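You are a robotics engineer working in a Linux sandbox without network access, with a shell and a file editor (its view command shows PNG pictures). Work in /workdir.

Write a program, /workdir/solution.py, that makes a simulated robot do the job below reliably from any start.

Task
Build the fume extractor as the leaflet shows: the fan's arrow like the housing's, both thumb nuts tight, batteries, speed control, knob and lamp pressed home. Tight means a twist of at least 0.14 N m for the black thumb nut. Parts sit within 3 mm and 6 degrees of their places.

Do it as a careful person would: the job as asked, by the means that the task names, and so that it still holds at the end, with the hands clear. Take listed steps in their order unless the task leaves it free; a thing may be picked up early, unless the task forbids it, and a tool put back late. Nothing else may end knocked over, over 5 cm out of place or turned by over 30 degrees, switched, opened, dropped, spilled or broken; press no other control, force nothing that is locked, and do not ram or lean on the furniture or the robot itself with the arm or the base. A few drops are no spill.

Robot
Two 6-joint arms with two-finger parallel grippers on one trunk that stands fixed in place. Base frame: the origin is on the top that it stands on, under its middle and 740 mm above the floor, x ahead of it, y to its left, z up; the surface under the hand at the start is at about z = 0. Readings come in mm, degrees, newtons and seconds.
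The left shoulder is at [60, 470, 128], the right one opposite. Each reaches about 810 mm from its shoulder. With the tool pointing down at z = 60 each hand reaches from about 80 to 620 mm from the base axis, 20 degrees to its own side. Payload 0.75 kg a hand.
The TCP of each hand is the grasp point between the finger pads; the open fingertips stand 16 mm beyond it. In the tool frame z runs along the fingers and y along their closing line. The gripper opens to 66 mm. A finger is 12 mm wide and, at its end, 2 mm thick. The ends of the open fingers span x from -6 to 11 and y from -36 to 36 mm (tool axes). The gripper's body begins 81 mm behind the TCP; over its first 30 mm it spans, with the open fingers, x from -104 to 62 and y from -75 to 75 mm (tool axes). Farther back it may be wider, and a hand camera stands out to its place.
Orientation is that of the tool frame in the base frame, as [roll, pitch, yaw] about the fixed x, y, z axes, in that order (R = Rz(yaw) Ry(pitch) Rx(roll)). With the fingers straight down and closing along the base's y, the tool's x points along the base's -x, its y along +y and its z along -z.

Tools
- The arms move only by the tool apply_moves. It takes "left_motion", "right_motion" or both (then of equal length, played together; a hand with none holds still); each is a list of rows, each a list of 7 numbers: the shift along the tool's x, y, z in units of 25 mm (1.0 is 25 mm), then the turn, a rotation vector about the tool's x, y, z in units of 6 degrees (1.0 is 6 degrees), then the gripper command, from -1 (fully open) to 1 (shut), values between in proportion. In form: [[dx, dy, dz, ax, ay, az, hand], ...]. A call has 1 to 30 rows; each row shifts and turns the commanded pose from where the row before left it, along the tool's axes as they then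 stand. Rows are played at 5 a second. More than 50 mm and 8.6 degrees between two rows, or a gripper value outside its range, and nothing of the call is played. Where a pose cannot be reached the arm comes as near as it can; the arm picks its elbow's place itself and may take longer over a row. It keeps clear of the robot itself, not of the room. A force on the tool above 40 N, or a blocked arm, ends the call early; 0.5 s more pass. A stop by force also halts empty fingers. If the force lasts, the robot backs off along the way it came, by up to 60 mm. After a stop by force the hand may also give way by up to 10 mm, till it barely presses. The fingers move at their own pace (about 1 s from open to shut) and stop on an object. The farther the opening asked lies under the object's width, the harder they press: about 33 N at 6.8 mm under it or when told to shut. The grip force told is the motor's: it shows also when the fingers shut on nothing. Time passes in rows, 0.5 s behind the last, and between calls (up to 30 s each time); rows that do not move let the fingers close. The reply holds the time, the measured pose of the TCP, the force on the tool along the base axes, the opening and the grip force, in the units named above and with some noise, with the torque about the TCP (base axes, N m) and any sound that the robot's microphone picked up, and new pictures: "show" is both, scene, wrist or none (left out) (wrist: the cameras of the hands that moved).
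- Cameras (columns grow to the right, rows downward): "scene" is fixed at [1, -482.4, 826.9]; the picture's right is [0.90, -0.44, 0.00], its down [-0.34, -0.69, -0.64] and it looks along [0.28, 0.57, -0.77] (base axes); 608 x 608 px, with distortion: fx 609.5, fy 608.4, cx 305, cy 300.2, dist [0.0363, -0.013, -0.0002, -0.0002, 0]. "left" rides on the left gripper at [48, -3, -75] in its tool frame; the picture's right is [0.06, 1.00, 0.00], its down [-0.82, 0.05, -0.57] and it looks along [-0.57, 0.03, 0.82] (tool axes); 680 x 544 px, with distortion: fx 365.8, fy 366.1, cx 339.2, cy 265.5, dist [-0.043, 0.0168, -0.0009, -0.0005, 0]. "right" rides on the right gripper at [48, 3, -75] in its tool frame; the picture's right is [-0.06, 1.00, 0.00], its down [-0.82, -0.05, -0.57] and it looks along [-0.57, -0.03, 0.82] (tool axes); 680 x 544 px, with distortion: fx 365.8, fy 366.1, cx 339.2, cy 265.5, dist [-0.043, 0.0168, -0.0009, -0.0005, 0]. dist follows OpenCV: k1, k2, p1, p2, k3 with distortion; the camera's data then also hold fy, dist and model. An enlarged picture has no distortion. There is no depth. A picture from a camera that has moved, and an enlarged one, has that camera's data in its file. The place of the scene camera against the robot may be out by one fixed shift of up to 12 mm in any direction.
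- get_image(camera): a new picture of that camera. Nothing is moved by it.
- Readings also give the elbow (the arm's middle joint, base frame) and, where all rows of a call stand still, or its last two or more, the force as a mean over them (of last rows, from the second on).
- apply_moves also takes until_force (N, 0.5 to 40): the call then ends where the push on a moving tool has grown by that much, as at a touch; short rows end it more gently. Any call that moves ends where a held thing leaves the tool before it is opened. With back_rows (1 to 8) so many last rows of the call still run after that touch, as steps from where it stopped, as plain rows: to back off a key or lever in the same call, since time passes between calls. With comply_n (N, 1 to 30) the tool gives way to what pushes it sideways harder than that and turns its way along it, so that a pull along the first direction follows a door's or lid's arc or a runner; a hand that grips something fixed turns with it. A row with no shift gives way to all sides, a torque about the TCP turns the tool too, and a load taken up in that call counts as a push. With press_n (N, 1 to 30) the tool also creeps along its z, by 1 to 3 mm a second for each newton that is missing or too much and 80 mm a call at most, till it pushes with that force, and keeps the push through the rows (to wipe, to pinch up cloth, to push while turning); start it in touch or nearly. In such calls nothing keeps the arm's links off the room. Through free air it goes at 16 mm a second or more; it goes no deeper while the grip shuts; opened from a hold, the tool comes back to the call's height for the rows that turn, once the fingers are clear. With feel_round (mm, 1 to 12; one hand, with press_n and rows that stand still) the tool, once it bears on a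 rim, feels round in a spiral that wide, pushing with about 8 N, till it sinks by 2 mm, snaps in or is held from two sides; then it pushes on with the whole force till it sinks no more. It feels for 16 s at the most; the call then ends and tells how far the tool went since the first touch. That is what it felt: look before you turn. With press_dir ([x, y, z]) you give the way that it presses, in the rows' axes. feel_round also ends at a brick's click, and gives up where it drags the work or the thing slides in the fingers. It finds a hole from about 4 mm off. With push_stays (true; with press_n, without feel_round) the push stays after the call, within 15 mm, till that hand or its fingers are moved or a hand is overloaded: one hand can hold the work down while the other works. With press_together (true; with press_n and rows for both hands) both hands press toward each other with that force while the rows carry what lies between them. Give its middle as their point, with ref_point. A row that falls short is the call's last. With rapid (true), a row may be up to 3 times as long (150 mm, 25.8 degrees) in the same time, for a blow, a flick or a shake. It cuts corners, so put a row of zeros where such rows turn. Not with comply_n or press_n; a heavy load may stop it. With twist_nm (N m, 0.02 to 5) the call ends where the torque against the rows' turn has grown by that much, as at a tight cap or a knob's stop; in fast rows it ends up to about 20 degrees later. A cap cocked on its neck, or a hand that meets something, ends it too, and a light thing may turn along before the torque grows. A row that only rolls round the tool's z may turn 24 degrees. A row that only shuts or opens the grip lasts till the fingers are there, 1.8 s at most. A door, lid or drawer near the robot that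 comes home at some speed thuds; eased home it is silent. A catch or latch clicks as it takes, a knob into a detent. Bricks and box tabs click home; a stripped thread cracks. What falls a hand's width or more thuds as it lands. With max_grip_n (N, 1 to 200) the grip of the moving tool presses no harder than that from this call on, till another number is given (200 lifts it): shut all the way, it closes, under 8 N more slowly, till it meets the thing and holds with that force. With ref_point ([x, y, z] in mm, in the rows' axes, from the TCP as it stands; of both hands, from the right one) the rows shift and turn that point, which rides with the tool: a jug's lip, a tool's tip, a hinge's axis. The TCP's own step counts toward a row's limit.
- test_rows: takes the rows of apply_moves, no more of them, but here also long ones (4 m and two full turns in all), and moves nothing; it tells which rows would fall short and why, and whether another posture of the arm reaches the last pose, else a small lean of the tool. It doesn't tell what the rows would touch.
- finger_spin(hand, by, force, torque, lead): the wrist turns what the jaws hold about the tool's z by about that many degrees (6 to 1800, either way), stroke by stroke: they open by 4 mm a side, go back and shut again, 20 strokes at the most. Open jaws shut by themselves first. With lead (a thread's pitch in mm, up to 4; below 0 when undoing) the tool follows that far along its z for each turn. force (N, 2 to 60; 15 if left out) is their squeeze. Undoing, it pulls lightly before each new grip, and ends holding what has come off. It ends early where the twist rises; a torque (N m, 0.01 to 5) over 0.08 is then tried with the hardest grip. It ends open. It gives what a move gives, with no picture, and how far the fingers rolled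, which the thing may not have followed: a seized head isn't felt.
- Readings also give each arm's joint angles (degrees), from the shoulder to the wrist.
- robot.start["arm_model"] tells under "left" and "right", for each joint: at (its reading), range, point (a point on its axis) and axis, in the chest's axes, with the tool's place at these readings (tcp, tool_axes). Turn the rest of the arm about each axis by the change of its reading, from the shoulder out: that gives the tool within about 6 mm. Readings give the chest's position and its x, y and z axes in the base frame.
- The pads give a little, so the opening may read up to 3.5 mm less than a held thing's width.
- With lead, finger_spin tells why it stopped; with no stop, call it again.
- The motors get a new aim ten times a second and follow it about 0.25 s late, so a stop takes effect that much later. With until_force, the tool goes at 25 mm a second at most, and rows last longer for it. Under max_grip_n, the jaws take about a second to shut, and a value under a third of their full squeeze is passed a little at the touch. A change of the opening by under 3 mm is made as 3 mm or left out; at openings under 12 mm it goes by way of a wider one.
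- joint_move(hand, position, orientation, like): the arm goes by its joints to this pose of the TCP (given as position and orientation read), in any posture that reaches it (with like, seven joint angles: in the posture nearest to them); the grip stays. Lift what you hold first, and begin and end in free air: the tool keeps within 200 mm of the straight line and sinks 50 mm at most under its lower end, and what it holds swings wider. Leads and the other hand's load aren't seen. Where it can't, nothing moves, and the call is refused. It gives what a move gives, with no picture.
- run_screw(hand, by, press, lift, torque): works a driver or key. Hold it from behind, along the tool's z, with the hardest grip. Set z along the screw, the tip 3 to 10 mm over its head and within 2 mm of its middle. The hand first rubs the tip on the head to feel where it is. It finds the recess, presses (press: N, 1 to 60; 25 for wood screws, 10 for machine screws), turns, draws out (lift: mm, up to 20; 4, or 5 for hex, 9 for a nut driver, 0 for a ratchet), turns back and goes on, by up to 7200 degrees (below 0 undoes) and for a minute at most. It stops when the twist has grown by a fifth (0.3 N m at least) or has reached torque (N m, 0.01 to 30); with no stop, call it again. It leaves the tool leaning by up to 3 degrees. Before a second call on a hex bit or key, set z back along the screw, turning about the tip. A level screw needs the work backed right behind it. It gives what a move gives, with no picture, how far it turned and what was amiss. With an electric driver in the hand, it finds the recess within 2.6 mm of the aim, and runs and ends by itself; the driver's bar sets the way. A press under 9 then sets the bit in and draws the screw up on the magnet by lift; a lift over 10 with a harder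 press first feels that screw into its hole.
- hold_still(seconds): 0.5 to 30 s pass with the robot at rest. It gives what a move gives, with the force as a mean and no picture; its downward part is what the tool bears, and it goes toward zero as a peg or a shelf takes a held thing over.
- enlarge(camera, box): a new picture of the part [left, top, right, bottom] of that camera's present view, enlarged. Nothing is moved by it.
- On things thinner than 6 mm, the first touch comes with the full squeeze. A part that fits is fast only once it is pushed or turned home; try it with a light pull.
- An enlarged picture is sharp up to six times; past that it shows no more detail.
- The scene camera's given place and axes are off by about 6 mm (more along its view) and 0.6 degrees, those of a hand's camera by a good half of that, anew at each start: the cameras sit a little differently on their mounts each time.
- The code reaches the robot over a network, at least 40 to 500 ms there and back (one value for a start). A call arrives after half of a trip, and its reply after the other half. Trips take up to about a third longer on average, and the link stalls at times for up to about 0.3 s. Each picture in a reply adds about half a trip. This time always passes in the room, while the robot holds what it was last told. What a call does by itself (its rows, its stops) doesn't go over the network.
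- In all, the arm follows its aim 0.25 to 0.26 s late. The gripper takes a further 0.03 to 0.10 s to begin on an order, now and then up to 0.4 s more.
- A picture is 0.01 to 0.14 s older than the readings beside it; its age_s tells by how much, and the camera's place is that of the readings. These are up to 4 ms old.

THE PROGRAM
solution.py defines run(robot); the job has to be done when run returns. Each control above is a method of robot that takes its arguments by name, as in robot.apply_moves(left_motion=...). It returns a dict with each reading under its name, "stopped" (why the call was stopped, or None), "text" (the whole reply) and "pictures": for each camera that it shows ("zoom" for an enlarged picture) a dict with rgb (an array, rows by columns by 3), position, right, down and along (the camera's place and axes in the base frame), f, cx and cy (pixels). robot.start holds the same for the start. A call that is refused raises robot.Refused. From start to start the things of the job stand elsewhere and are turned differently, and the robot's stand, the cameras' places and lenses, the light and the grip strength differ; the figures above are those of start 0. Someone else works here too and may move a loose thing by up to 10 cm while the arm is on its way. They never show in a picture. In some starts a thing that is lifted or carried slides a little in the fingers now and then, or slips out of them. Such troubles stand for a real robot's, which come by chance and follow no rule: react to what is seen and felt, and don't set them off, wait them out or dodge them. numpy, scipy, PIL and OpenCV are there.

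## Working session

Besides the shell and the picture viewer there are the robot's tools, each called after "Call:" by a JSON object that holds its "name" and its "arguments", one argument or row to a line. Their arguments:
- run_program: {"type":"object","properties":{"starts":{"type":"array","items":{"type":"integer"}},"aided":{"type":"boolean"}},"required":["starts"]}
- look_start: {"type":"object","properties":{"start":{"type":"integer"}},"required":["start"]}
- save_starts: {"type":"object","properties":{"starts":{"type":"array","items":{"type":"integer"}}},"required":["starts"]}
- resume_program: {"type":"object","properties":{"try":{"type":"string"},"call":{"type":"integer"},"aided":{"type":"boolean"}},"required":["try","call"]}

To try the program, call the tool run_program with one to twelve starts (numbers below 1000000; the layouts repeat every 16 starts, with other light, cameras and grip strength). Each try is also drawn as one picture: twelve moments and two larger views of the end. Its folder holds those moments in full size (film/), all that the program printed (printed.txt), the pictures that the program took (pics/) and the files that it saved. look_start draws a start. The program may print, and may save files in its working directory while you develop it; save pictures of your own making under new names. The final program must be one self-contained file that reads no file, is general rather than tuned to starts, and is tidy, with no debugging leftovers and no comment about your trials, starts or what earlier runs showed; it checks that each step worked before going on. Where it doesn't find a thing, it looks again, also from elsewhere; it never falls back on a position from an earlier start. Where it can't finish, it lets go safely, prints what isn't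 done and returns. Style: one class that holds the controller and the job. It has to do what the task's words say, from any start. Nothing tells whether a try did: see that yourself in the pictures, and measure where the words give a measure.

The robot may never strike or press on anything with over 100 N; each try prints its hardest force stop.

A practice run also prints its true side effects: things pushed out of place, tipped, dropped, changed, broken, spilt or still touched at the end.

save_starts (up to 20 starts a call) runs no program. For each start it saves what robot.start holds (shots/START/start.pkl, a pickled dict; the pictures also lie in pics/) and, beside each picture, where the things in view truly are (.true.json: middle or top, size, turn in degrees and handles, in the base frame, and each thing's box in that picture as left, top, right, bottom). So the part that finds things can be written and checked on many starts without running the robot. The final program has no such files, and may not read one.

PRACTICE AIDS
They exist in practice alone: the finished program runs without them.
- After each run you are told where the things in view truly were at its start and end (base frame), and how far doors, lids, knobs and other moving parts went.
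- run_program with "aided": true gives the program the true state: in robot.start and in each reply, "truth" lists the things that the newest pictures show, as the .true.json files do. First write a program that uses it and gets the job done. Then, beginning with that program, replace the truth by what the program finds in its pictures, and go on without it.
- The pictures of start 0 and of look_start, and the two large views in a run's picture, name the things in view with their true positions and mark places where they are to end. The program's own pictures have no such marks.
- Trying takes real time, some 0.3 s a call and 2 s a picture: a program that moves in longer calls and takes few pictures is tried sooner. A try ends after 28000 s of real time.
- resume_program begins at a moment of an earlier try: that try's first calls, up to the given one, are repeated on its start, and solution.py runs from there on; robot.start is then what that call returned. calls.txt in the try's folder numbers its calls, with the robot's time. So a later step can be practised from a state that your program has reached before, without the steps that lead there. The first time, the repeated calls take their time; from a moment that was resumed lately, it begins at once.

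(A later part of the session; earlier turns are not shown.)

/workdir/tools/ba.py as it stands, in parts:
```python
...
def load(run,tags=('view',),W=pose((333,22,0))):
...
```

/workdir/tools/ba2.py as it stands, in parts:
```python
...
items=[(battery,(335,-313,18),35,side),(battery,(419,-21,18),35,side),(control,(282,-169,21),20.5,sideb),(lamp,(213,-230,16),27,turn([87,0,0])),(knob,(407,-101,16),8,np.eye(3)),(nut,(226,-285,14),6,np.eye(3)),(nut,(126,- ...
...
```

```bash
cd /workdir; cat src/20_solids.py src/40_vision.py
```

```text
# ---------------------------------------------------------------- solids

TONES = {
    "board": (150, 185, 150), "table": (195, 190, 185), "housing": (72, 76, 84), "black": (28, 27, 26),
    "yellow": (225, 175, 20), "orange": (225, 110, 25), "red": (205, 45, 35), "blue": (45, 105, 185),
    "white": (235, 230, 215), "green": (55, 185, 65), "steel": (185, 180, 172), "fleece": (170, 165, 155),
}
TONE = {name: index for index, name in enumerate(TONES)}
TONE_RGB = np.array(list(TONES.values()), float)


def rectangle(x0, x1, y0, y1, z):
    return np.array([[x0, y0, z], [x1, y0, z], [x1, y1, z], [x0, y1, z]], float)


def circle(radius, z, x=0.0, y=0.0, count=36):
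    angles = np.arange(count) * 2 * np.pi / count
    return np.c_[x + radius * np.cos(angles), y + radius * np.sin(angles), np.full(count, float(z))]


def loft(rings, tone, traced=True):
    """A convex solid through a stack of rings. Rings of many corners make it round."""
    rings = np.array(rings, float)
    middle = rings.reshape(-1, 3).mean(0)
    onward = np.roll(rings, -1, axis=1)

    def outward(normals, points):
        return unit(normals) * np.where(((points - middle) * normals).sum(-1, keepdims=True) < 0, -1, 1)

    centres = (rings[:-1] + rings[1:] + onward[:-1] + onward[1:]) / 4
    sides = outward(np.cross(onward[1:] - rings[:-1], rings[1:] - onward[:-1]), centres)
    ends = rings[[0, -1]].mean(1)
    caps = outward(np.cross(rings[[0, -1]] - ends[:, None], onward[[0, -1]] - ends[:, None]).sum(1), ends)
    count = rings.shape[1]
    smooth = count > 12
    faces = np.concatenate([np.broadcast_to(caps[0], (1, count, 3)), sides, np.broadcast_to(caps[1], (1, count, 3))])
    around = np.stack([rings, onward, faces[:-1], faces[1:]], 2).reshape(-1, 4, 3)
    along = np.stack([rings[:-1], rings[1:], np.roll(sides, 1, axis=1), sides], 2).reshape(-1, 4, 3)
    skip = 3 if smooth else 1
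    normals = np.vstack([sides[:, ::skip].reshape(-1, 3), caps])
    offsets = (normals * np.vstack([centres[:, ::skip].reshape(-1, 3), ends])).sum(1)
    edges = np.concatenate([around, along]) if traced else np.zeros((0, 4, 3))
    return Record(planes=np.c_[normals, offsets], edges=edges, tone=TONE[tone], corners=rings.reshape(-1, 3),
                  smooth=(np.arange(len(edges)) >= len(around)) & smooth, mark=False)


def box(x0, x1, y0, y1, z0, z1, tone, traced=True):
    return loft([rectangle(x0, x1, y0, y1, z0), rectangle(x0, x1, y0, y1, z1)], tone, traced)


def block(levels, tone, x=0.0, y=0.0):
    """A solid through rectangles given as (half length, half width, height)."""
    return loft([rectangle(x - a, x + a, y - b, y + b, z) for a, b, z in levels], tone)


def lathe(levels, tone, x=0.0, y=0.0, traced=True):
    """A round solid through circles given as (radius, height)."""
    return loft([circle(r, z, x, y) for r, z in levels], tone, traced)


def mark(outline, normal, tone):
    """A flat patch of another colour on a face: a print, a hole or an inlay."""
    outline = np.array(outline, float)
    piece = loft([outline, outline + 0.06 * np.asarray(normal)], tone)
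    piece.edges = piece.edges[len(outline):2 * len(outline)]
    piece.smooth, piece.mark = piece.smooth[:len(outline)], True
    return piece


def moved(piece, a):
    normals = piece.planes[:, :3] @ a[:3, :3].T
    edges = piece.edges @ a[:3, :3].T
    edges[:, :2] += a[:3, 3]
    return Record(planes=np.c_[normals, piece.planes[:, 3] + normals @ a[:3, 3]], edges=edges, tone=piece.tone,
                  corners=carry(a, piece.corners), smooth=piece.smooth, mark=piece.mark)


def shape(pieces, spacing=2.0):
    """Joins pieces into one rigid shape, with points spaced along its edges."""
    edges = np.concatenate([p.edges for p in pieces])
    owner = np.concatenate([np.full(len(p.edges), i) for i, p in enumerate(pieces)])
    lengths = np.linalg.norm(edges[:, 1] - edges[:, 0], axis=1)
    smooth = np.concatenate([p.smooth for p in pieces])
    counts = np.maximum(1, np.round(lengths / np.maximum(spacing, lengths / 60))).astype(int)
    which = np.repeat(np.arange(len(edges)), counts)
    share = np.concatenate([(np.arange(n) + 0.5) / n for n in counts] + [np.zeros(0)])
    start, end = edges[which, 0], edges[which, 1]
    corners = np.vstack([p.corners for p in pieces])
    marks = np.array([p.mark for p in pieces])
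    return Record(
        pieces=pieces, edges=edges, which=which, share=share,
        points=start + (end - start) * share[:, None], tangents=unit(end - start), faces=edges[which, 2:],
        owner=owner[which], smooth=smooth[which], marks=marks, tones=np.array([p.tone for p in pieces]),
        weights=np.minimum(1, lengths / counts / spacing)[which],
        planes=np.vstack([p.planes for p in pieces]), starts=np.cumsum([0] + [len(p.planes) for p in pieces[:-1]]),
        corners=corners, low=corners.min(0), high=corners.max(0))


def ray_hits(form, origin, rays):
    """For each ray and piece, the multiple of the ray at which it enters the piece (infinite for a miss)."""
    normals = form.planes[:, :3].astype(np.float32)
    room = (form.planes[:, 3] - form.planes[:, :3] @ origin).astype(np.float32)
    rate = normals @ rays.T.astype(np.float32)
    rate[rate == 0] = 1e-9
    reach = room[:, None] / rate
    enter = np.maximum.reduceat(np.where(rate < 0, reach, -np.inf), form.starts)
    leave = np.minimum.reduceat(np.where(rate > 0, reach, np.inf), form.starts)
    return np.where((enter < leave) & (enter > 0), enter, np.inf).T


def cast(bodies, origin, rays):
    """Follows rays through (shape, pose) bodies: the multiple of each ray at its hit, the tone and the body."""
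    nearest = np.full(len(rays), np.inf)
    tones, found = np.full(len(rays), -1), np.full(len(rays), -1)
    square = (rays * rays).sum(1)
    for index, (form, where) in enumerate(bodies):
        middle = carry(where, (form.low + form.high) / 2) - origin
        radius = np.linalg.norm(form.high - form.low) / 2
        close = np.flatnonzero(middle @ middle - (rays @ middle) ** 2 / square < radius ** 2)
        if len(close):
            hits = ray_hits(form, carry(inverse(where), origin), rays[close] @ where[:3, :3])
            piece = hits.argmin(1)
            reach = hits[np.arange(len(close)), piece]
            better = reach < nearest[close]
            close = close[better]
            nearest[close], tones[close], found[close] = reach[better], form.tones[piece[better]], index
    return nearest, tones, found


# ---------------------------------------------------------------- pictures and edge fitting

def make_view(picture):
    """A picture with its lens; at is the camera's pose as the robot gives it."""
    axes = np.c_[picture["right"], picture["down"], picture["along"]]
    u, _, v = np.linalg.svd(axes)
    rgb = np.asarray(picture["rgb"])
    return Record(rgb=rgb, smooth=cv2.GaussianBlur(rgb.astype(np.float32), (0, 0), 0.7),
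                  at=pose(picture["position"], u @ v), size=np.array(rgb.shape[1::-1]),
                  focal=np.array([picture["f"], picture.get("fy", picture["f"])], float),
                  centre=np.array([picture["cx"], picture["cy"]], float),
                  lens=np.array(picture.get("dist", np.zeros(5)), float), blockers=[], slopes=None)


def distort(view, flat):
    k1, k2, p1, p2, k3 = view.lens
    x, y = flat[..., 0], flat[..., 1]
    r2 = np.minimum(x * x + y * y, 2.0)
    scale = 1 + r2 * (k1 + r2 * (k2 + r2 * k3))
    return np.stack([x * scale + 2 * p1 * x * y + p2 * (r2 + 2 * x * x),
                     y * scale + p1 * (r2 + 2 * y * y) + 2 * p2 * x * y], -1)


def project(view, points):
    local = (np.asarray(points, float) - view.at[:3, 3]) @ view.at[:3, :3]
    return distort(view, local[..., :2] / np.maximum(local[..., 2:], 1e-3)) * view.focal + view.centre


def rays_through(view, pixels):
    wanted = (np.asarray(pixels, float) - view.centre) / view.focal
    flat = wanted.copy()
    for _ in range(5):
        flat += wanted - distort(view, flat)
    return np.concatenate([flat, np.ones(flat.shape[:-1] + (1,))], -1) @ view.at[:3, :3].T


def in_picture(view, pixels, margin=0.0):
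    return ((pixels >= margin) & (pixels <= view.size - 1 - margin)).all(-1)


def colours_at(view, pixels):
    grid = pixels.astype(np.float32).reshape(len(pixels), -1, 2)
    found = cv2.remap(view.smooth, grid, None, cv2.INTER_LINEAR, borderMode=cv2.BORDER_REPLICATE)
    return found.reshape(pixels.shape[:-1] + (3,))


def trace(view, form, where, others=(), limit=900):
    """The edge points of a shape that a view should show, with the change of colour across each."""
    eye = view.at[:3, 3]
    local_eye = carry(inverse(where), eye)
    facing = np.einsum("nkj,nj->nk", form.faces, unit(local_eye - form.points))
    front = facing > 0
    rim = front[:, 0] != front[:, 1]
    printed = form.marks[form.owner]
    crease = front.all(1) & ~form.smooth & ((form.faces[:, 0] * form.faces[:, 1]).sum(1) < 0.9)
    chosen = np.flatnonzero(np.where(printed, facing[:, 1] > 0.15, rim | crease))
    pixels = project(view, carry(where, form.points[chosen]))
    chosen = chosen[in_picture(view, pixels, 4)]
    chosen = chosen[::1 + len(chosen) // (2 * limit)]
    points, tangents = carry(where, form.points[chosen]), form.tangents[chosen] @ where[:3, :3].T
    pixels = project(view, points)
    along = project(view, points + 0.1 * tangents) - pixels
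    depth = (points - eye) @ view.at[:3, 2]
    length = np.linalg.norm(along, axis=1) * 10 * depth / view.focal[0]
    normals = unit(along)[:, ::-1] * [1, -1]
    bodies = [(form, where), *others]
    sides = np.stack([pixels - 0.8 * normals, pixels + 0.8 * normals])
    reach, tones, found = (a.reshape(2, -1) for a in cast(bodies, eye, rays_through(view, sides).reshape(-1, 3)))
    gap = reach - depth
    slack = 1.0 + 4 * depth / view.focal[0]
    own = (found == 0) & (np.abs(gap) < 3 * slack)
    seen = (gap.min(0) > -3 * slack) & own.any(0) & (length > 0.25) & ((gap > -0.3 * slack) | own).all(0)
    differ = tones[0] != tones[1]
    seen &= differ | (np.abs(gap).max(0) > 4 * slack) | (crease[chosen] & own.all(0))
    if view.blockers:
        wide = np.stack([pixels - 3 * normals, pixels + 3 * normals])
        blocked = cast(view.blockers, eye, rays_through(view, wide).reshape(-1, 3))[0].reshape(2, -1)
        seen &= (blocked > depth).all(0)
    known = differ & (tones >= 0).all(0)
    change = np.where(known[:, None], TONE_RGB[tones[1]] - TONE_RGB[tones[0]], 0)
    strength = np.linalg.norm(change, axis=1)
    weights = form.weights[chosen] * np.minimum(length, 1) * np.where(differ, 1.0, 0.6)
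    return Record(index=chosen[seen], local=form.points[chosen][seen], normals=normals[seen], pixels=pixels[seen],
                  change=(unit(change) * (strength > 70)[:, None])[seen], weights=weights[seen],
                  plain=(~differ)[seen], tones=tones.T[seen], own=own.T[seen])


def edge_profiles(view, edges, reach):
    """How strongly the picture shows the expected edge at half-pixel steps across each edge point."""
    steps = np.arange(-reach - 0.5, reach + 0.75, 0.5)
    line = edges.pixels[:, None] + steps[None, :, None] * edges.normals[:, None]
    aside = edges.normals[:, None, ::-1] * [1, -1]
    colours = (colours_at(view, line) + colours_at(view, line + aside) + colours_at(view, line - aside)) / 3
    slope = (colours[:, 2:] - colours[:, :-2]) * (90 / (colours[:, 1:-1].mean(-1, keepdims=True) + 40)) ** 0.25
    signed = np.einsum("nsc,nc->ns", slope, edges.change)
    size = np.linalg.norm(slope, axis=-1)
    return steps[1:-1], np.where(edges.change.any(1)[:, None], np.where(signed > 0.3 * size, size, 0), size)


def edge_peaks(steps, profiles):
    """The local maxima of the profiles: their places to a fraction of a pixel, and their heights."""
    left, middle, right = profiles[:, :-2], profiles[:, 1:-1], profiles[:, 2:]
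    peak = (middle >= left) & (middle > right) & (middle > 2.5)
    places = steps[1:-1] + 0.25 * (left - right) / np.minimum(left - 2 * middle + right, -1e-6) * peak
    return places, np.where(peak, middle, 0)


def edge_jacobian(view, points, normals, pivot):
    """How far a nudge about the pivot moves each point across its edge, in pixels."""
    local = (points - view.at[:3, 3]) @ view.at[:3, :3]
    across = normals * view.focal / local[:, 2:]
    push = np.c_[across, -(across * local[:, :2]).sum(1) / local[:, 2]] @ view.at[:3, :3].T
    return np.c_[push, np.cross(points - pivot, push) * RAD]


def fit(views, form, where, spread, others=(), prior=None, pivot=None, reaches=(6, 3), limit=900):
    """Refines a shape's pose till its edges lie on those of the views. Spread holds it to the prior pose."""
    prior = where if prior is None else prior
    pivot = carry(where, (form.low + form.high) / 2) if pivot is None else pivot
    spread = np.asarray(spread, float)
    hold = np.diag(spread ** -2) if spread.ndim == 1 else spread
    result = Record(pose=where, score=0.0, count=0.0, information=np.zeros((6, 6)), pivot=pivot, matches=[])
    for reach in reaches:
        traces = []
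        for view in views:
            edges = trace(view, form, where, others, limit)
            if len(edges.index):
                traces.append((view, edges, *edge_peaks(*edge_profiles(view, edges, reach + 1))))
        if not traces:
            return result
        for width in np.geomspace(0.6 * reach, max(0.2 * reach, 0.6), 5):
            information, pull, hits, count, matches = np.zeros((6, 6)), np.zeros(6), 0.0, 0.0, []
            for view, edges, places, heights in traces:
                points = carry(where, edges.local)
                now = ((project(view, points) - edges.pixels) * edges.normals).sum(1)
                off = places - now[:, None]
                value = heights / (heights + 12) * np.exp(-0.5 * (off / (1.5 * width)) ** 2)
                rows, best = np.arange(len(now)), value.argmax(1)
                miss, height = off[rows, best], heights[rows, best]
                sure = height / (height + np.where(edges.plain, 3, 8))
                weight = edges.weights * sure / (1 + (miss / width) ** 2) ** 2
                jacobian = edge_jacobian(view, points, edges.normals, pivot)
                information += jacobian.T @ (jacobian * weight[:, None])
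                pull += jacobian.T @ (weight * miss)
                hits += edges.weights @ (np.minimum(1, 1.5 * sure) * np.exp(-0.5 * miss ** 2))
                count += edges.weights.sum()
                matches.append(Record(view=view, edges=edges, miss=miss, weight=weight, now=now))
            step = np.linalg.solve(information + hold, pull - hold @ difference(where, prior, pivot))
            where = nudged(where, step, pivot)
        result = Record(pose=where, score=hits / count, count=count, information=information, pivot=pivot,
                        matches=matches)
    return result


def slope_maps(view):
    """For eight directions, how clearly an edge across that direction passes near each pixel."""
    if view.slopes is None:
        dx, dy = (cv2.Sobel(view.smooth, cv2.CV_32F, *order, scale=0.125) for order in ((1, 0), (0, 1)))
        xx, xy, yy = (cv2.GaussianBlur((a * b).sum(-1), (0, 0), 0.8) for a, b in ((dx, dx), (dx, dy), (dy, dy)))
        size = np.sqrt(xx + yy)
        clear = np.clip(size / (size + 6) - 0.2, 0, None) / (xx + yy + 1e-3)
        view.slopes = np.stack([
            cv2.GaussianBlur(cv2.dilate(clear * np.maximum((xx - yy) * np.cos(a) + 2 * xy * np.sin(a), 0)
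                                        .astype(np.float32), np.ones((3, 3))), (0, 0), 1.0)
            for a in np.arange(8) * np.pi / 4])
    return view.slopes


def sweep(view, form, where, others, reach, rolls=(0,), scales=(1,), keep=3):
    """Slides a shape's outline over the picture; returns the poses at which it matches best."""
    edges = trace(view, form, where, others, 300)
    if len(edges.index) < 8:
        return []
    maps = np.pad(slope_maps(view), ((0, 0), (reach, reach), (reach, reach)), constant_values=0.15)
    middle = edges.pixels.mean(0)
    found = []
    for roll, scale in itertools.product(rolls, scales):
        spin = turn([0, 0, roll])[:2, :2]
        pixels = np.round((edges.pixels - middle) @ spin.T * scale + middle).astype(int)
        bins = np.round(np.arctan2(*(edges.normals @ spin.T).T[::-1]) * 8 / np.pi).astype(int) % 8
        total = np.zeros((2 * reach + 1, 2 * reach + 1), np.float32)
        for (u, v), k, weight in zip(np.clip(pixels, 0, view.size - 1), bins, edges.weights):
            total += weight * maps[k, v:v + 2 * reach + 1, u:u + 2 * reach + 1]
        for v, u in np.argwhere(total == ndimage.maximum_filter(total, 9)):
            found.append((total[v, u], roll, scale, np.array([u, v]) - reach))
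    found.sort(key=lambda item: -item[0])
    eye, poses, taken = view.at[:3, 3], [], []
    ray = unit(rays_through(view, middle))
    distance = np.linalg.norm(carry(where, edges.local).mean(0) - eye)
    for _, roll, scale, shift in found:
        if all(np.abs(shift - other).max() > 4 for other in taken):
            taken.append(shift)
            rotation = swing(ray, unit(rays_through(view, middle + shift))) @ turn(ray * roll)
            poses.append(pose(eye - rotation @ eye, rotation) @ shifted(where, ray * distance * (1 / scale - 1)))
            if len(poses) == keep:
                break
    return poses
```

View /workdir/start0/pics/000_scene.png

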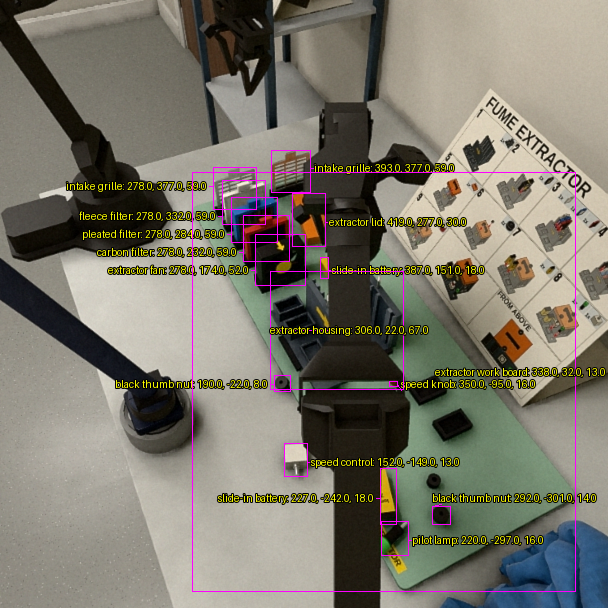

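```bash
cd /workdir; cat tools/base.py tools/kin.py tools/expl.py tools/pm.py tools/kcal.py
```

```text
import numpy as np, pickle, time
from scipy.spatial.transform import Rotation as Rot
def rpy(o): return Rot.from_euler('xyz',o,degrees=True).as_matrix()
def T_(R,p):
    T=np.eye(4);T[:3,:3]=R;T[:3,3]=p;return T
def rv(v): return Rot.from_rotvec(np.radians(v)).as_matrix()
def lg(R): return np.degrees(Rot.from_matrix(R).as_rotvec())
DOWN=np.diag([-1.,1,-1])
def ori(yaw=0,pitch=0,roll=0): return rv([0,0,yaw])@DOWN@rv([0,pitch,0])@rv([roll,0,0])
class B:
    def __init__(s,robot):
        s.r=robot;s.last=robot.start;s.log=[]
        s.cmd={h:s.pose(h) for h in('left','right')};s.g={'left':-1,'right':-1}
    def pose(s,h): return T_(rpy(s.last[h+'_orientation']),s.last[h+'_position'])
    def rec(s,tag,r):
        if 'left_position' in r: s.last=r
        s.log.append((tag,{k:(v if k!='pictures' else {c:{a:b for a,b in p.items()} for c,p in v.items()}) for k,v in r.items()},{h:s.cmd[h].copy() for h in s.cmd}))
        return r
    def go(s,h,p,R=None,g=None,step=30,tag='go',extra=1,**k):
        A=s.cmd[h];R=A[:3,:3] if R is None else R
        g=s.g[h] if g is None else g
        w=lg(A[:3,:3].T@R);d=np.array(p,float)-A[:3,3]
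        n=int(max(1,np.ceil(np.linalg.norm(d)/step),np.ceil(np.linalg.norm(w)/7)))
        rows=[];Rc=A[:3,:3]
        for i in range(n):
            rows.append([*map(float,Rc.T@d/n/25),*map(float,w/n/6),float(g)]);Rc=Rc@rv(w/n)
        rows+=[[0,0,0,0,0,0,float(g)]]*extra
        s.cmd[h]=T_(R,p);s.g[h]=g
        while rows:
            r=s.r.apply_moves(**{h+'_motion':rows[:30]},**k);rows=rows[30:]
        s.rec(tag,r)
        return r
    def err(s,h):
        P=s.pose(h);C=s.cmd[h]
        return np.round(P[:3,3]-C[:3,3],1),np.round(lg(P[:3,:3]@C[:3,:3].T),1)
    def pic(s,c,tag='pic'): return s.rec(tag,s.r.get_image(camera=c))
    def zoom(s,c,box,tag='zoom'): return s.rec(tag,s.r.enlarge(camera=c,box=box))
    def save(s,n='log.pkl'): pickle.dump(s.log,open(n,'wb'))
import numpy as np
from base import *
class Kin:
    def __init__(s,m,chest=(0,0,128.)):
        k=[0,1,3,4,5,6]
        s.at=np.array(m['at'])[k];s.pt=np.array(m['point'])[k]+chest;s.ax=np.array(m['axis'])[k]
        s.ax/=np.linalg.norm(s.ax,axis=1)[:,None]
        s.rng=np.array(m['range'])[k]
        U,_,V=np.linalg.svd(np.array(m['tool_axes']).T)
        s.T0=T_(U@V,np.array(m['tcp'])+chest)
    def fk(s,q,jac=False):
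        T=np.eye(4);P=[];A=[]
        for i in range(6):
            P.append(T[:3,:3]@s.pt[i]+T[:3,3]);A.append(T[:3,:3]@s.ax[i])
            R=rv(s.ax[i]*(q[i]-s.at[i]));T=T@T_(R,s.pt[i]-R@s.pt[i])
        T=T@s.T0
        if not jac: return T
        A=np.array(A);P=np.array(P)
        return T,np.vstack([np.cross(A,T[:3,3]-P).T*np.pi/180,A.T]),P,A
    def ik(s,T,q):
        q=np.array(q,float)
        for _ in range(40):
            F,J,_,_=s.fk(q,True)
            e=np.r_[T[:3,3]-F[:3,3],lg(T[:3,:3]@F[:3,:3].T)]
            if np.abs(e).max()<1e-4: break
            d=np.linalg.solve(J.T@J+1e-4*np.eye(6),J.T@e);q+=d*min(1,20/np.abs(d).max())
        return q
def Q(r,h): return np.array(r[h+'_joint angles'])[[0,1,3,4,5,6]]
def P_(r,h): return T_(rpy(r[h+'_orientation']),r[h+'_position'])
CAM={'left':np.array([48,-3,-75.]),'right':np.array([48,3,-75.])}
GP=np.array([[0,0,16],[0,36,16],[0,-36,16]]+[[x,y,z] for x in(-104,62) for y in(-75,75) for z in(-81,-111)],float)
class E(B):
    def __init__(s,robot):
        B.__init__(s,robot)
        s.K={h:Kin(robot.start['arm_model'][h]) for h in s.cmd}
        s.q={h:s.K[h].ik(s.cmd[h],Q(robot.start,h)) for h in s.cmd}
    def solve(s,h,T):
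        K=s.K[h];best=None
        az=np.degrees(np.arctan2(T[1,3]-K.pt[0,1],T[0,3]-60))*K.ax[0,2]
        for j6 in(-120,0,120):
            q=K.ik(T,[az,0,80,0,80,j6]);q=(q+180)%360-180
            F=K.fk(q)
            if np.abs(F-T).max()<.01 and (q>K.rng[:,0]+3).all() and (q<K.rng[:,1]-3).all() and q[2]>20 and q[4]>15: return q
    def goq(s,h,q,g=None,tag='goq',**k):
        K=s.K[h];q0=s.q[h];g=s.g[h] if g is None else g
        n=1
        while True:
            Ts=[K.fk(q0+(q-q0)*i/n) for i in range(n+1)]
            D=[np.linalg.inv(a)@b for a,b in zip(Ts,Ts[1:])]
            if all(np.linalg.norm(d[:3,3])<40 and np.linalg.norm(lg(d[:3,:3]))<8 for d in D): break
            n+=1
        rows=[[*map(float,d[:3,3]/25),*map(float,lg(d[:3,:3])/6),float(g)] for d in D]+[[0,0,0,0,0,0,float(g)]]*3
        s.cmd[h]=Ts[-1];s.q[h]=q;s.g[h]=g
        while rows:
            r=s.r.apply_moves(**{h+'_motion':rows[:30]},**(k if len(rows)<=30 else {}));rows=rows[30:]
            if r['stopped']: print('STOP',r['stopped'])
        s.rec(tag,r)
        e=Q(r,h)-q
        if np.abs(e).max()>3: print('off',h,q.round(),e.round(1))
        return r
    def low(s,h,q0,q1):
        return min((lambda T:(GP@T[:3,:3].T+T[:3,3])[:,2].min())(s.K[h].fk(q0+(q1-q0)*t)) for t in np.linspace(0,1,12))
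    def look(s,h,p,d,az,el,zmin=135,up=18):
        v=np.array([np.cos(np.radians(az))*np.cos(np.radians(el)),np.sin(np.radians(az))*np.cos(np.radians(el)),np.sin(np.radians(el))])
        c=np.array(p)+d*v
        best=None
        for roll in range(0,360,15):
            a=np.cross(v,[.3,.1,1.5]) if el<80 else np.cross(v,[1,0,0]);a/=np.linalg.norm(a)
            R=np.c_[np.cross(a,-v),a,-v]@rv([0,0,roll])@rv([0,34.8-up,0])
            T=T_(R,c-R@CAM[h]);q=s.solve(h,T)
            if q is None or s.low(h,q,q)<zmin or s.low(h,s.q[h],q)<min(zmin,s.low(h,s.q[h],s.q[h]))-3: continue
            P=GP@R.T+T[:3,3]
            if (P[:,0]>500+.4*P[:,2]).any() or (np.hypot(P[:,0],P[:,1])<110).any(): continue
            k=np.abs(q-s.q[h]).sum()+300*(1+R[2,2])
            if best is None or k<best[0]: best=(k,q)
        if best is None: print('no view',h,p,d,az,el);return False
        s.goq(h,best[1],show='wrist',tag='view');return True
    def zoomat(s,h,p,rad,tag='zoom'):
        for _,r,_ in s.log[::-1]:
            if h in r.get('pictures',{}): c=r['pictures'][h];break
        v=np.array(p)-c['position'];z=v@c['along'];u=c['cx']+c['f']*(v@c['right'])/z;w=c['cy']+c['f']*(v@c['down'])/z;k=c['f']*rad/z+25
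        H,W=c['rgb'].shape[:2]
        box=[int(max(0,u-k)),int(max(0,w-k*.8)),int(min(W,u+k)),int(min(H,w+k*.8))]
        try: s.zoom(h,box,tag)
        except s.r.Refused as e: print('refused',e)
# parametric models for measuring
import sys,glob,pickle
for f in ('10_maths','20_solids','40_vision'): exec(open(f'/workdir/src/{f}.py').read())
P0=dict(bz=8,fz=12,wz=96,wi=41,wo=51,hl=62,sx=-105,sy=88,sz=14,rx=36.5,rz=92,rc=1.0,rcz=3,stx=45,stz=126,str=3,
 e0=58.6,e1=53.4,e2=43.5,e3=34,e4=28,e5=11,e6=5.5,e7=-7.5,e8=-15,e9=-41.2,e10=-52.2,e11=-57.4,
 px=-78,b1=72,b2=30,bw=10.5,bl=19.5,bt=2,bh=36,bf=2.5,cy=-22,cw=15.5,cl=13.5,ch=20,ly=-70,lr=7.5,lh=24,lhr=3,g=8,gx=2,gy=3,
 at=23,ap=-23,ah=-9,az=65,aw=3,ahw=8,
 bx0=-135,bx1=145,by0=-380,by1=400,
 s1a=63,s1b=70,s1x0=-14,s1x1=38,sh=16,s2a=-106,s2b=-114,s2y=35,s3a=52,s3b=60,s3y=35,
 hx=-55,hz=20,hw=45.5,ht=5.5,y_fan=152,y_carbon=210,y_pleat=262,y_fleece=310,y_gr=355,gx2=60,
 kx=49,ky1=-152,ky2=-221,kl=24.5,kw=15.5,kz=18,kt=4,ox=-24,oy=-279,orr=10,oz=20,ohr=3.5,lx0=-127,lx1=-111,ly0=-352,ly1=-272)
def pocket(x,y,l,w,t,z0,z1,f,tone):
    out=[]
    for a,b,R in((l,w,0),(w,l,90),(l,w,180),(w,l,270)):
        rings=[rectangle(a,a+t,-b-t,b+t,z0),rectangle(a,a+t,-b-t,b+t,z1-f),rectangle(a+t-.3,a+t,-b-t,b+t,z1)] if f else [rectangle(a,a+t,-b-t,b+t,z0),rectangle(a,a+t,-b-t,b+t,z1)]
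        out.append(moved(loft(rings,tone),pose((x,y,0),turn([0,0,R]))))
    return out
def housing(P):
    p=Record(**P);o=[box(-p.wi,p.wi,-p.hl,p.hl,p.bz,p.fz,'housing'),box(p.sx,-p.wo,-p.sy,p.sy,p.bz,p.sz,'housing')]
    E=[p.hl]+[P[f'e{i}'] for i in range(12)]+[-p.hl]
    for s in(-1,1):
        o.append(box(s*p.wi,s*p.wo,-p.hl,p.hl,p.bz,p.wz,'housing'))
        for i in range(7):
            a,b=E[2*i+1],E[2*i]
            o.append(loft([rectangle(s*p.rx,s*p.wi,a,b,p.fz),rectangle(s*p.rx,s*p.wi,a,b,p.rz-p.rcz),rectangle(s*p.rx,s*p.wi,a+p.rc,b-p.rc,p.rz)],'housing'))
        o.append(lathe([(p.str,p.wz),(p.str,p.stz-1),(p.str-1,p.stz)],'steel',s*p.stx,0))
    for y in(p.b1,p.b2):
        o+=pocket(p.px,y,p.bl,p.bw,p.bt,p.sz,p.bh,p.bf,'housing')
        for s in(-1,1): o.append(mark(rectangle(p.px+s*p.g-p.gx,p.px+s*p.g+p.gx,y-p.gy,y+p.gy,p.sz),Z,'yellow'))
    o+=pocket(p.px,p.cy,p.cl,p.cw,p.bt,p.sz,p.ch,p.bf,'housing')
    o.append(lathe([(p.lr,p.sz),(p.lr,p.lh)],'steel',p.px,p.ly));o.append(mark(circle(p.lhr,p.lh,p.px,p.ly),Z,'black'))
    o.append(mark([[-p.wo,p.at,p.az-p.aw],[-p.wo,p.at,p.az+p.aw],[-p.wo,p.ah,p.az+p.aw],[-p.wo,p.ah,p.az-p.aw]],-X,'yellow'))
    o.append(mark([[-p.wo,p.ah,p.az-p.ahw],[-p.wo,p.ah,p.az+p.ahw],[-p.wo,p.ap,p.az]],-X,'yellow'))
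    return o
def board(P):
    p=Record(**P);o=[box(p.bx0,p.bx1,p.by0,p.by1,0,p.bz,'board')]
    for s in(-1,1): o.append(box(p.s1x0,p.s1x1,s*p.s1a,s*p.s1b,p.bz,p.sh,'black'))
    o.append(box(p.s2b,p.s2a,-p.s2y,p.s2y,p.bz,p.sh,'black'));o.append(box(p.s3a,p.s3b,-p.s3y,p.s3y,p.bz,p.sh,'black'))
    for x,y,t in((p.hx,p.y_fan,25),(p.hx,p.y_carbon,12),(p.hx,p.y_pleat,16),(p.hx,p.y_fleece,8),(p.hx,p.y_gr,4),(p.gx2,p.y_gr,4)):
        o.append(box(x-p.hw,x+p.hw,y-t/2-p.ht,y+t/2+p.ht,p.bz,p.hz,'black'))
    for y in(p.ky1,p.ky2): o.append(box(p.kx-p.kl,p.kx+p.kl,y-p.kw,y+p.kw,p.bz,p.kz,'black'))
    o.append(lathe([(p.orr,p.bz),(p.orr,p.oz)],'black',p.ox,p.oy))
    o.append(mark(rectangle(p.lx0,p.lx1,p.ly0,p.ly1,p.bz),Z,'yellow'))
    return o
TABLE=shape([box(-400,900,-900,900,-20,0,'table',False)])
def plate(t,tone,tt=6):
    return [box(-40,40,-t/2,t/2,0,80,tone),box(-12,12,-min(t,tt)/2,min(t,tt)/2,80,94,tone)]
def finger_hull(w):
    o=[]
    for s in(-1,1):
        o.append(loft([rectangle(-26,22,s*(w/2+3),s*(w/2+27),-52),rectangle(-3,12,s*(w/2-2.5),s*(w/2+2),17)],'black',False))
        o.append(box(-26,30,s*(w/2+3),s*(w/2+29),-80,-45,'black',False))
    return shape(o)
def draw(view,ms,scale=1):
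    im=cv2.resize(view.rgb,None,fx=scale,fy=scale,interpolation=cv2.INTER_CUBIC).copy()
    for m in ms:
        if m.view is not view: continue
        px=m.edges.pixels+m.now[:,None]*m.edges.normals
        for p,w,e,k in zip(px,m.weight,m.miss,m.edges.weights):
            c=(0,255,0) if abs(e)<1 and w>.2*k else (255,0,255)
            q=(p+.5)*scale-.5
            cv2.circle(im,(int(round(q[0]*16)),int(round(q[1]*16))),12,c,-1,cv2.LINE_AA,4)
    return im
from ba import *
from kin import Kin
np.set_printoptions(precision=2,suppress=True,linewidth=200)
shots=load('005_start7')+load('006_start7')
P,Cs=pickle.load(open('/workdir/pics/ba2.pkl','rb'))
st=pickle.load(open('/workdir/shots/7/start.pkl','rb'));W=pose((333,22,0))
def grav(K,q):
    T,J,Pj,A=K.fk(q,True)
    pts=[(2,(Pj[1]+Pj[2])/2,.8),(3,Pj[3],.9),(5,Pj[4]+(T[:3,3]-Pj[4])*.35,.9)]
    tau=np.zeros(6)
    for n,p,m in pts:
        for j in range(n if n<5 else 6): tau[j]+=A[j]@np.cross(p-Pj[j],[0,0,-9.81*m])/1000
    return tau
for h in('left','right'):
    K=Kin(st['arm_model'][h]);S=[s for s in shots if s.h==h]
    D=[]
    for s in S:
        T=P_(s.r,h);q=K.ik(T,Q(s.r,h));D.append((q,grav(K,q),inverse(T)@W@s.read,W@Cs[s.key],K.ik(s.cmd,q)-q))
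    for name,use in(('offsets',0),('+gravity',1),('+dir',2),('+sign',3)):
        def res(x,full=False):
            o=[]
            for q,g,M,C,e in D:
                qq=q+x[:6]+(use>0)*x[6:12]*g+(use>1)*x[18:24]*np.tanh(e/.15)+(use>2)*x[24:30]*np.tanh(g/.05)
                o.append(difference(C,K.fk(qq)@nudged(M,x[12:18]))*[1,1,1,4,4,4])
            return np.array(o)/[1,1,1,4,4,4] if full else np.r_[np.ravel(o),x[:12]/3,x[12:15]/3,x[15:18]/.4,x[18:]]
        r=optimize.least_squares(res,np.zeros(30),loss='soft_l1');R=res(r.x,True)
        print(h,name,'rms',np.sqrt((R**2).mean(0)),'med',np.median(np.abs(R),0));print('    off',r.x[:6],'g',r.x[6:12],'cam',r.x[12:18],'dir',r.x[18:24],'sg',r.x[24:])
    for d,e in list(zip(D,R))[::2]: print(d[0].round(),d[1],d[4],e)
```

```bash
cd /workdir; cat tools/ba2.py tools/truth.py tools/mont.py; python3 -c "
import pickle,numpy as np
d=pickle.load(open('pics/ba2.pkl','rb'));print(type(d))
P=d[0] if isinstance(d,(tuple,list)) else d
print({k:round(float(v),2) for k,v in P.items() if np.isscalar(v)})
s=pickle.load(open('shots/0/start.pkl','rb'));print(s.keys());print(s['arm_model'])
"; python3 tools/truth.py 0 1
```

```text
from ba import *
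shots=load('005_start7')+load('006_start7')
P,Cs=pickle.load(open('/workdir/pics/ba1.pkl','rb'))
for s in shots: s.C=Cs[s.key];s.C0=s.C.copy()
P.update(bw=10.3,bl=19.3,bt=3,bh=39.5,bf=2,cw=15.3,cl=13.3,ch=26,b1=72,b2=30,cy=-22,sz=16,fz=14,gy=3,ahw=10,aw=4,az=68,
 ba_cap=64,c_h=26,c_cr=4.5,c_ch=29,c_sr=3,l_pr=2.5,l_p=10,l_br=7.5,l_b=36,l_g0=38.5,l_g1=51.5,l_tr=6,k_r=9.8,k_w=8.5,n_r=10.6,n_h=3,f_b=36,f_hub=14,f_hole=35.7)
def battery(P): return [block([(18,9,0),(19,10,1),(19,10,P['ba_cap'])],'yellow'),box(-19,19,-10,10,P['ba_cap'],70,'black')]
def control(P):
    p=Record(**P);return [block([(12,14,0),(13,15,1),(13,15,p.c_h)],'white'),lathe([(p.c_cr,p.c_h),(p.c_cr,p.c_ch)],'steel'),lathe([(p.c_sr,p.c_ch),(p.c_sr,40.3),(p.c_sr-.7,41)],'steel')]
def lamp(P):
    p=Record(**P);return [lathe([(p.l_pr-.6,0),(p.l_pr,.6),(p.l_pr,p.l_p)],'steel'),lathe([(p.l_br-1,p.l_p),(p.l_br,p.l_p+1),(p.l_br,p.l_b)],'black'),lathe([(p.l_br-.5,p.l_b),(9,p.l_g0),(9,p.l_g1),(p.l_tr,54)],'green')]
def knob(P): return [lathe([(P['k_r'],0),(P['k_r'],15),(P['k_r']-.7,16)],'red'),mark(circle(P['k_w'],16),Z,'white')]
def nut(P): return [lathe([(P['n_r'],0),(P['n_r'],12)],'black'),mark(circle(P['n_h'],12),Z,'black')]
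def fan(P):
    o=[box(-40,40,-12.5,12.5,0,80,'black')]
    for s in(-1,1):
        for r in(P['f_b'],P['f_hub']): o.append(mark(circle(r,0)[:,[0,2,1]]+[0,s*12.5,40],s*Y,'black'))
    return o
side=turn([90,0,0]);sideb=turn([0,90,0])
items=[(battery,(335,-313,18),35,side),(battery,(419,-21,18),35,side),(control,(282,-169,21),20.5,sideb),(lamp,(213,-230,16),27,turn([87,0,0])),(knob,(407,-101,16),8,np.eye(3)),(nut,(226,-285,14),6,np.eye(3)),(nut,(126,-161,6),6,np.eye(3)),(fan,(147,198,12.5),40,side),(fan,(147,198,12.5),40,side.T)][:-1]
poses=[]
for s in shots:
    for v,rel in s.views: v.at=s.C@rel;v.blockers=[(b,v.at@t) for b,t in v.rel_blockers]
for f,c,hz,R in items:
    S=shape(f(P));c=np.array(c,float)-[333,22,0]
    V=[s.views[0][0] for s in shots];V=[v for v in V if in_picture(v,project(v,c),30) and (c-v.at[:3,3])@v.at[:3,2]>0 and project(v,c)[1]<230]
    V=sorted(V,key=lambda v:np.linalg.norm(v.at[:3,3]-c))[:3];best=None
    for yaw in range(0,360,15) if f not in(knob,nut) else [0]:
        T=pose(c,turn([0,0,yaw])@R)@pose((0,0,-hz));r=fit(V,S,T,[2,2,1,1,1,8],reaches=(6,3),limit=150)
        if best is None or r.score>best.score: best=r
    print(f.__name__,len(V),round(best.score,2),(carry(best.pose,[0,0,hz])+[333,22,0]).round(1),best.pose[:3,2].round(2));poses.append((best.pose,c))
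for i in range(len(poses)):
    for k in range(6): P[f'_{i}_{k}']=0
def build(P):
    o=housing(P)+board(P)+[moved(q,pose((P['lidx'],P['lidy'],8))) for q in lid(P)]
    for t,tone,x,y in((12,'red',P['px1'],P['py1']),(16,'blue',P['px1'],P['py2']),(8,'white',P['px1'],P['py3']),(4,'steel',P['px1'],P['py4']),(4,'steel',P['px2'],P['py4'])):
        tt=P['tt'] if t>4 else 4
        o+=[box(x-40,x+40,y-t/2,y+t/2,12,92,tone),box(x-P['tw'],x+P['tw'],y-tt/2,y+tt/2,92,106,tone)]
    for i,((f,_,_,_),(T,c)) in enumerate(zip(items,poses)):
        T=nudged(T,np.array([P[f'_{i}_{k}'] for k in range(6)]),c);o+=[moved(q,T) for q in f(P)]
    return o
fixed=['bz','hl','sy','fb','kt','ohr']
free=[k for k in P if k not in fixed]
P,ms,sd=bundle(build,P,free,shots,[(4,[1.5,1.2,1]),(4,[1.2,1,.8]),(3,[1,.6,.5]),(2,[.6,.5,.4])],sig=1.5,camsig=(3,3,3,.8,.8,.8),spacing=2,limit=1000)
print(', '.join(f'{k}={P[k]:.1f}' +(f'({s:.1f})' if s>.25 else '') for k,s in zip(free,sd) if k[0]!='_'))
pickle.dump((P,{s.key:s.C for s in shots}),open('/workdir/pics/ba2.pkl','wb'))
mont([draw(shots[k].views[1][0],ms) for k in(6,7,23,26,30,33,34,39,41)],3,scale=.85)
import json,pickle,sys
def things(s):
    T={}
    for c in ['scene','left','right']:
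        for t in json.load(open(f'/workdir/shots/{s}/pics/000_{c}.true.json'))['things']:
            k=(t['name'],tuple(t.get('centre',t.get('top',[]))))
            if k not in T: T[k]=t
    return [T[k] for k in sorted(T)]
if __name__=='__main__':
    for s in range(int(sys.argv[1]),int(sys.argv[2])):
        d=pickle.load(open(f'/workdir/shots/{s}/start.pkl','rb'))
        print('---',s,d['pictures']['scene']['position'])
        for t in things(s):
            if any(w in t['name'] for w in ['fleece','pleated','carbon','grille','board']): continue
            print(' ',t['name'].split()[-1],[int(v) for v in t['centre']],t.get('yaw'),t.get('tilt'),end=';')
        print()
import sys
from PIL import Image
def mont(files,cols,out='/workdir/pics/m.png',scale=1.0):
    ims=[Image.open(f).convert('RGB') if isinstance(f,str) else Image.fromarray(f) for f in files]
    ims=[i.resize((int(i.width*scale),int(i.height*scale)),Image.LANCZOS) if scale!=1 else i for i in ims]
    w=max(i.width for i in ims);h=max(i.height for i in ims)
    M=Image.new('RGB',(w*cols,h*((len(ims)+cols-1)//cols)))
    for k,i in enumerate(ims): M.paste(i,(w*(k%cols),h*(k//cols)))
    M.save(out)
if __name__=='__main__':
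    mont(sys.argv[3:],int(sys.argv[1]),scale=float(sys.argv[2]))
<class 'tuple'>
{'bz': 8.0, 'fz': 13.77, 'wz': 94.03, 'wi': 40.7, 'wo': 51.1, 'hl': 62.0, 'sx': -104.99, 'sy': 88.0, 'sz': 17.51, 'rx': 35.52, 'rz': 93.86, 'rc': 1.54, 'rcz': 2.09, 'stx': 44.58, 'stz': 126.07, 'str': 2.51, 'e0': 57.37, 'e1': 52.83, 'e2': 42.35, 'e3': 33.75, 'e4': 27.35, 'e5': 10.71, 'e6': 5.32, 'e7': -7.28, 'e8': -15.19, 'e9': -40.85, 'e10': -52.71, 'e11': -57.35, 'px': -78.07, 'b1': 72.01, 'b2': 30.02, 'bw': 10.32, 'bl': 19.31, 'bt': 3.33, 'bh': 39.67, 'bf': 1.51, 'cy': -21.97, 'cw': 15.37, 'cl': 13.36, 'ch': 27.61, 'ly': -70.07, 'lr': 7.99, 'lh': 30.2, 'lhr': 2.88, 'g': 8.03, 'gx': 2.12, 'gy': 3.17, 'at': 23.2, 'ap': -24.27, 'ah': -3.61, 'az': 69.46, 'aw': 5.53, 'ahw': 13.83, 'bx0': -134.74, 'bx1': 143.68, 'by0': -379.45, 'by1': 400.45, 's1a': 62.13, 's1b': 70.93, 's1x0': -9.83, 's1x1': 39.94, 'sh': 15.02, 's2a': -105.33, 's2b': -114.0, 's2y': 34.87, 's3a': 51.52, 's3b': 60.14, 's3y': 35.08, 'hx': -55.02, 'hz': 25.44, 'hw': 44.37, 'ht': 4.33, 'y_fan': 152.11, 'y_carbon': 210.17, 'y_pleat': 262.28, 'y_fleece': 310.37, 'y_gr': 355.43, 'gx2': 60.13, 'kx': 50.05, 'ky1': -155.08, 'ky2': -219.99, 'kl': 24.47, 'kw': 15.48, 'kz': 19.45, 'kt': 4.0, 'ox': -22.98, 'oy': -280.12, 'orr': 8.96, 'oz': 19.89, 'ohr': 3.5, 'lx0': -128.6, 'lx1': -115.54, 'ly0': -348.72, 'ly1': -276.33, 'dz': 19.93, 'dw': 6.77, 'dl': 38.6, 'dh0': 34.14, 'dh1': 42.02, 'dr': 2.88, 'dx': 44.47, 'dw2': 6.65, 'dp0': 27.55, 'dp1': 36.46, 'lidx': 69.93, 'lidy': 235.26, 'tt': 7.91, 'tw': 10.72, 'fb': 6.0, 'py1': 210.23, 'py2': 262.24, 'py3': 310.25, 'py4': 355.21, 'px2': 60.08, 'px1': -54.98, 'ba_cap': 62.29, 'c_h': 26.1, 'c_cr': 4.83, 'c_ch': 29.69, 'c_sr': 3.03, 'l_pr': 1.56, 'l_p': 11.77, 'l_br': 7.14, 'l_b': 37.96, 'l_g0': 38.67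, 'l_g1': 51.45, 'l_tr': 6.36, 'k_r': 9.64, 'k_w': 8.92, 'n_r': 10.71, 'n_h': 2.9, 'f_b': 37.34, 'f_hub': 14.85, 'f_hole': 35.7, '_0_0': 0.2, '_0_1': -0.45, '_0_2': 0.11, '_0_3': -0.52, '_0_4': -0.05, '_0_5': -0.01, '_1_0': 0.09, '_1_1': 0.22, '_1_2': -0.36, '_1_3': -0.14, '_1_4': -0.22, '_1_5': -0.09, '_2_0': -0.1, '_2_1': 0.06, '_2_2': 0.38, '_2_3': -0.05, '_2_4': 0.1, '_2_5': 0.23, '_3_0': -0.3, '_3_1': 0.55, '_3_2': 1.35, '_3_3': 0.22, '_3_4': 0.82, '_3_5': 3.27, '_4_0': 0.01, '_4_1': 0.26, '_4_2': -0.1, '_4_3': -0.96, '_4_4': -0.1, '_4_5': -0.01, '_5_0': 0.2, '_5_1': 0.05, '_5_2': -0.09, '_5_3': -0.38, '_5_4': -0.08, '_5_5': -0.01, '_6_0': -0.47, '_6_1': 0.42, '_6_2': -1.01, '_6_3': -0.1, '_6_4': -0.54, '_6_5': 0.02, '_7_0': -0.05, '_7_1': -0.01, '_7_2': 0.62, '_7_3': -0.33, '_7_4': -0.1, '_7_5': 0.03}
dict_keys(['stopped', 'text', 'clock', 'left_position', 'left_orientation', 'left_force', 'left_torque', 'left_gripper_width', 'left_gripper_force', 'left_joint angles', 'left_elbow', 'right_position', 'right_orientation', 'right_force', 'right_torque', 'right_gripper_width', 'right_gripper_force', 'right_joint angles', 'right_elbow', 'chest position', 'chest axes', 'pictures', 'arm_model'])
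{'left': {'at': [22.04, -15.62, 0.0, 94.97, 0.05, 101.69, 22.06], 'range': [[-175.0, 175.0], [-104.0, 70.0], [0.0, 0.0], [2.0, 178.0], [-175.0, 175.0], [-105.0, 126.0], [-175.0, 175.0]], 'point': [[60.0, 470.0, -48.0], [60.0, 470.0, 0.0], [60.0, 470.0, 0.0], [38.3, 478.8, 305.0], [220.5, 405.0, 342.0], [311.6, 368.2, 360.4], [309.8, 368.8, 255.7]], 'axis': [[0.0, 0.0, -1.0], [0.3752, 0.927, 0.0], [0.0, 0.0, 0.0], [0.3752, 0.927, 0.0], [-0.911, 0.3687, -0.1849], [0.3753, 0.9269, -0.0008], [0.0171, -0.006, 0.9998]], 'slides': [False, False, False, False, False, False, False], 'tcp': [308.2, 369.4, 160.7], 'tool_axes': [[-0.9999, -0.0011, 0.0163], [-0.001, 1.0, 0.006], [-0.0163, 0.006, -0.9998]]}, 'right': {'at': [63.71, 46.06, 0.0, 14.43, 0.12, 120.83, 63.13], 'range': [[-175.0, 175.0], [-104.0, 70.0], [0.0, 0.0], [2.0, 178.0], [-175.0, 175.0], [-105.0, 126.0], [-175.0, 175.0]], 'point': [[60.0, -470.0, -48.0], [60.0, -470.0, 0.0], [60.0, -470.0, 0.0], [174.0, -239.3, 165.3], [251.1, -83.2, 263.9], [289.6, -5.2, 313.1], [288.4, -7.3, 208.4]], 'axis': [[0.0, 0.0, 1.0], [-0.8966, 0.4429, 0.0], [0.0, 0.0, 0.0], [-0.8966, 0.4429, 0.0], [0.3854, 0.7802, 0.4927], [-0.897, 0.442, 0.0018], [-0.0118, -0.0197, -0.9997]], 'slides': [False, False, False, False, False, False, False], 'tcp': [287.3, -9.1, 113.4], 'tool_axes': [[-0.9999, -0.0103, 0.0112], [-0.0106, 0.9998, -0.0196], [-0.011, -0.0197, -0.9997]]}}
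--- 0 [   1.  -482.4  826.9]
  nut [190, -22, 8] 100.0 22;  nut [292, -301, 14] 22.0 0;  fan [278, 174, 52] -90.0 0;  housing [306, 22, 67] -90.0 0;  lid [419, 277, 30] 78.0 0;  lamp [220, -297, 16] -55.0 87;  battery [227, -242, 18] 76.0 90;  battery [387, 151, 18] 177.0 90;  control [152, -149, 13] -21.0 90;  knob [350, -95, 16] 16.0 0;
```

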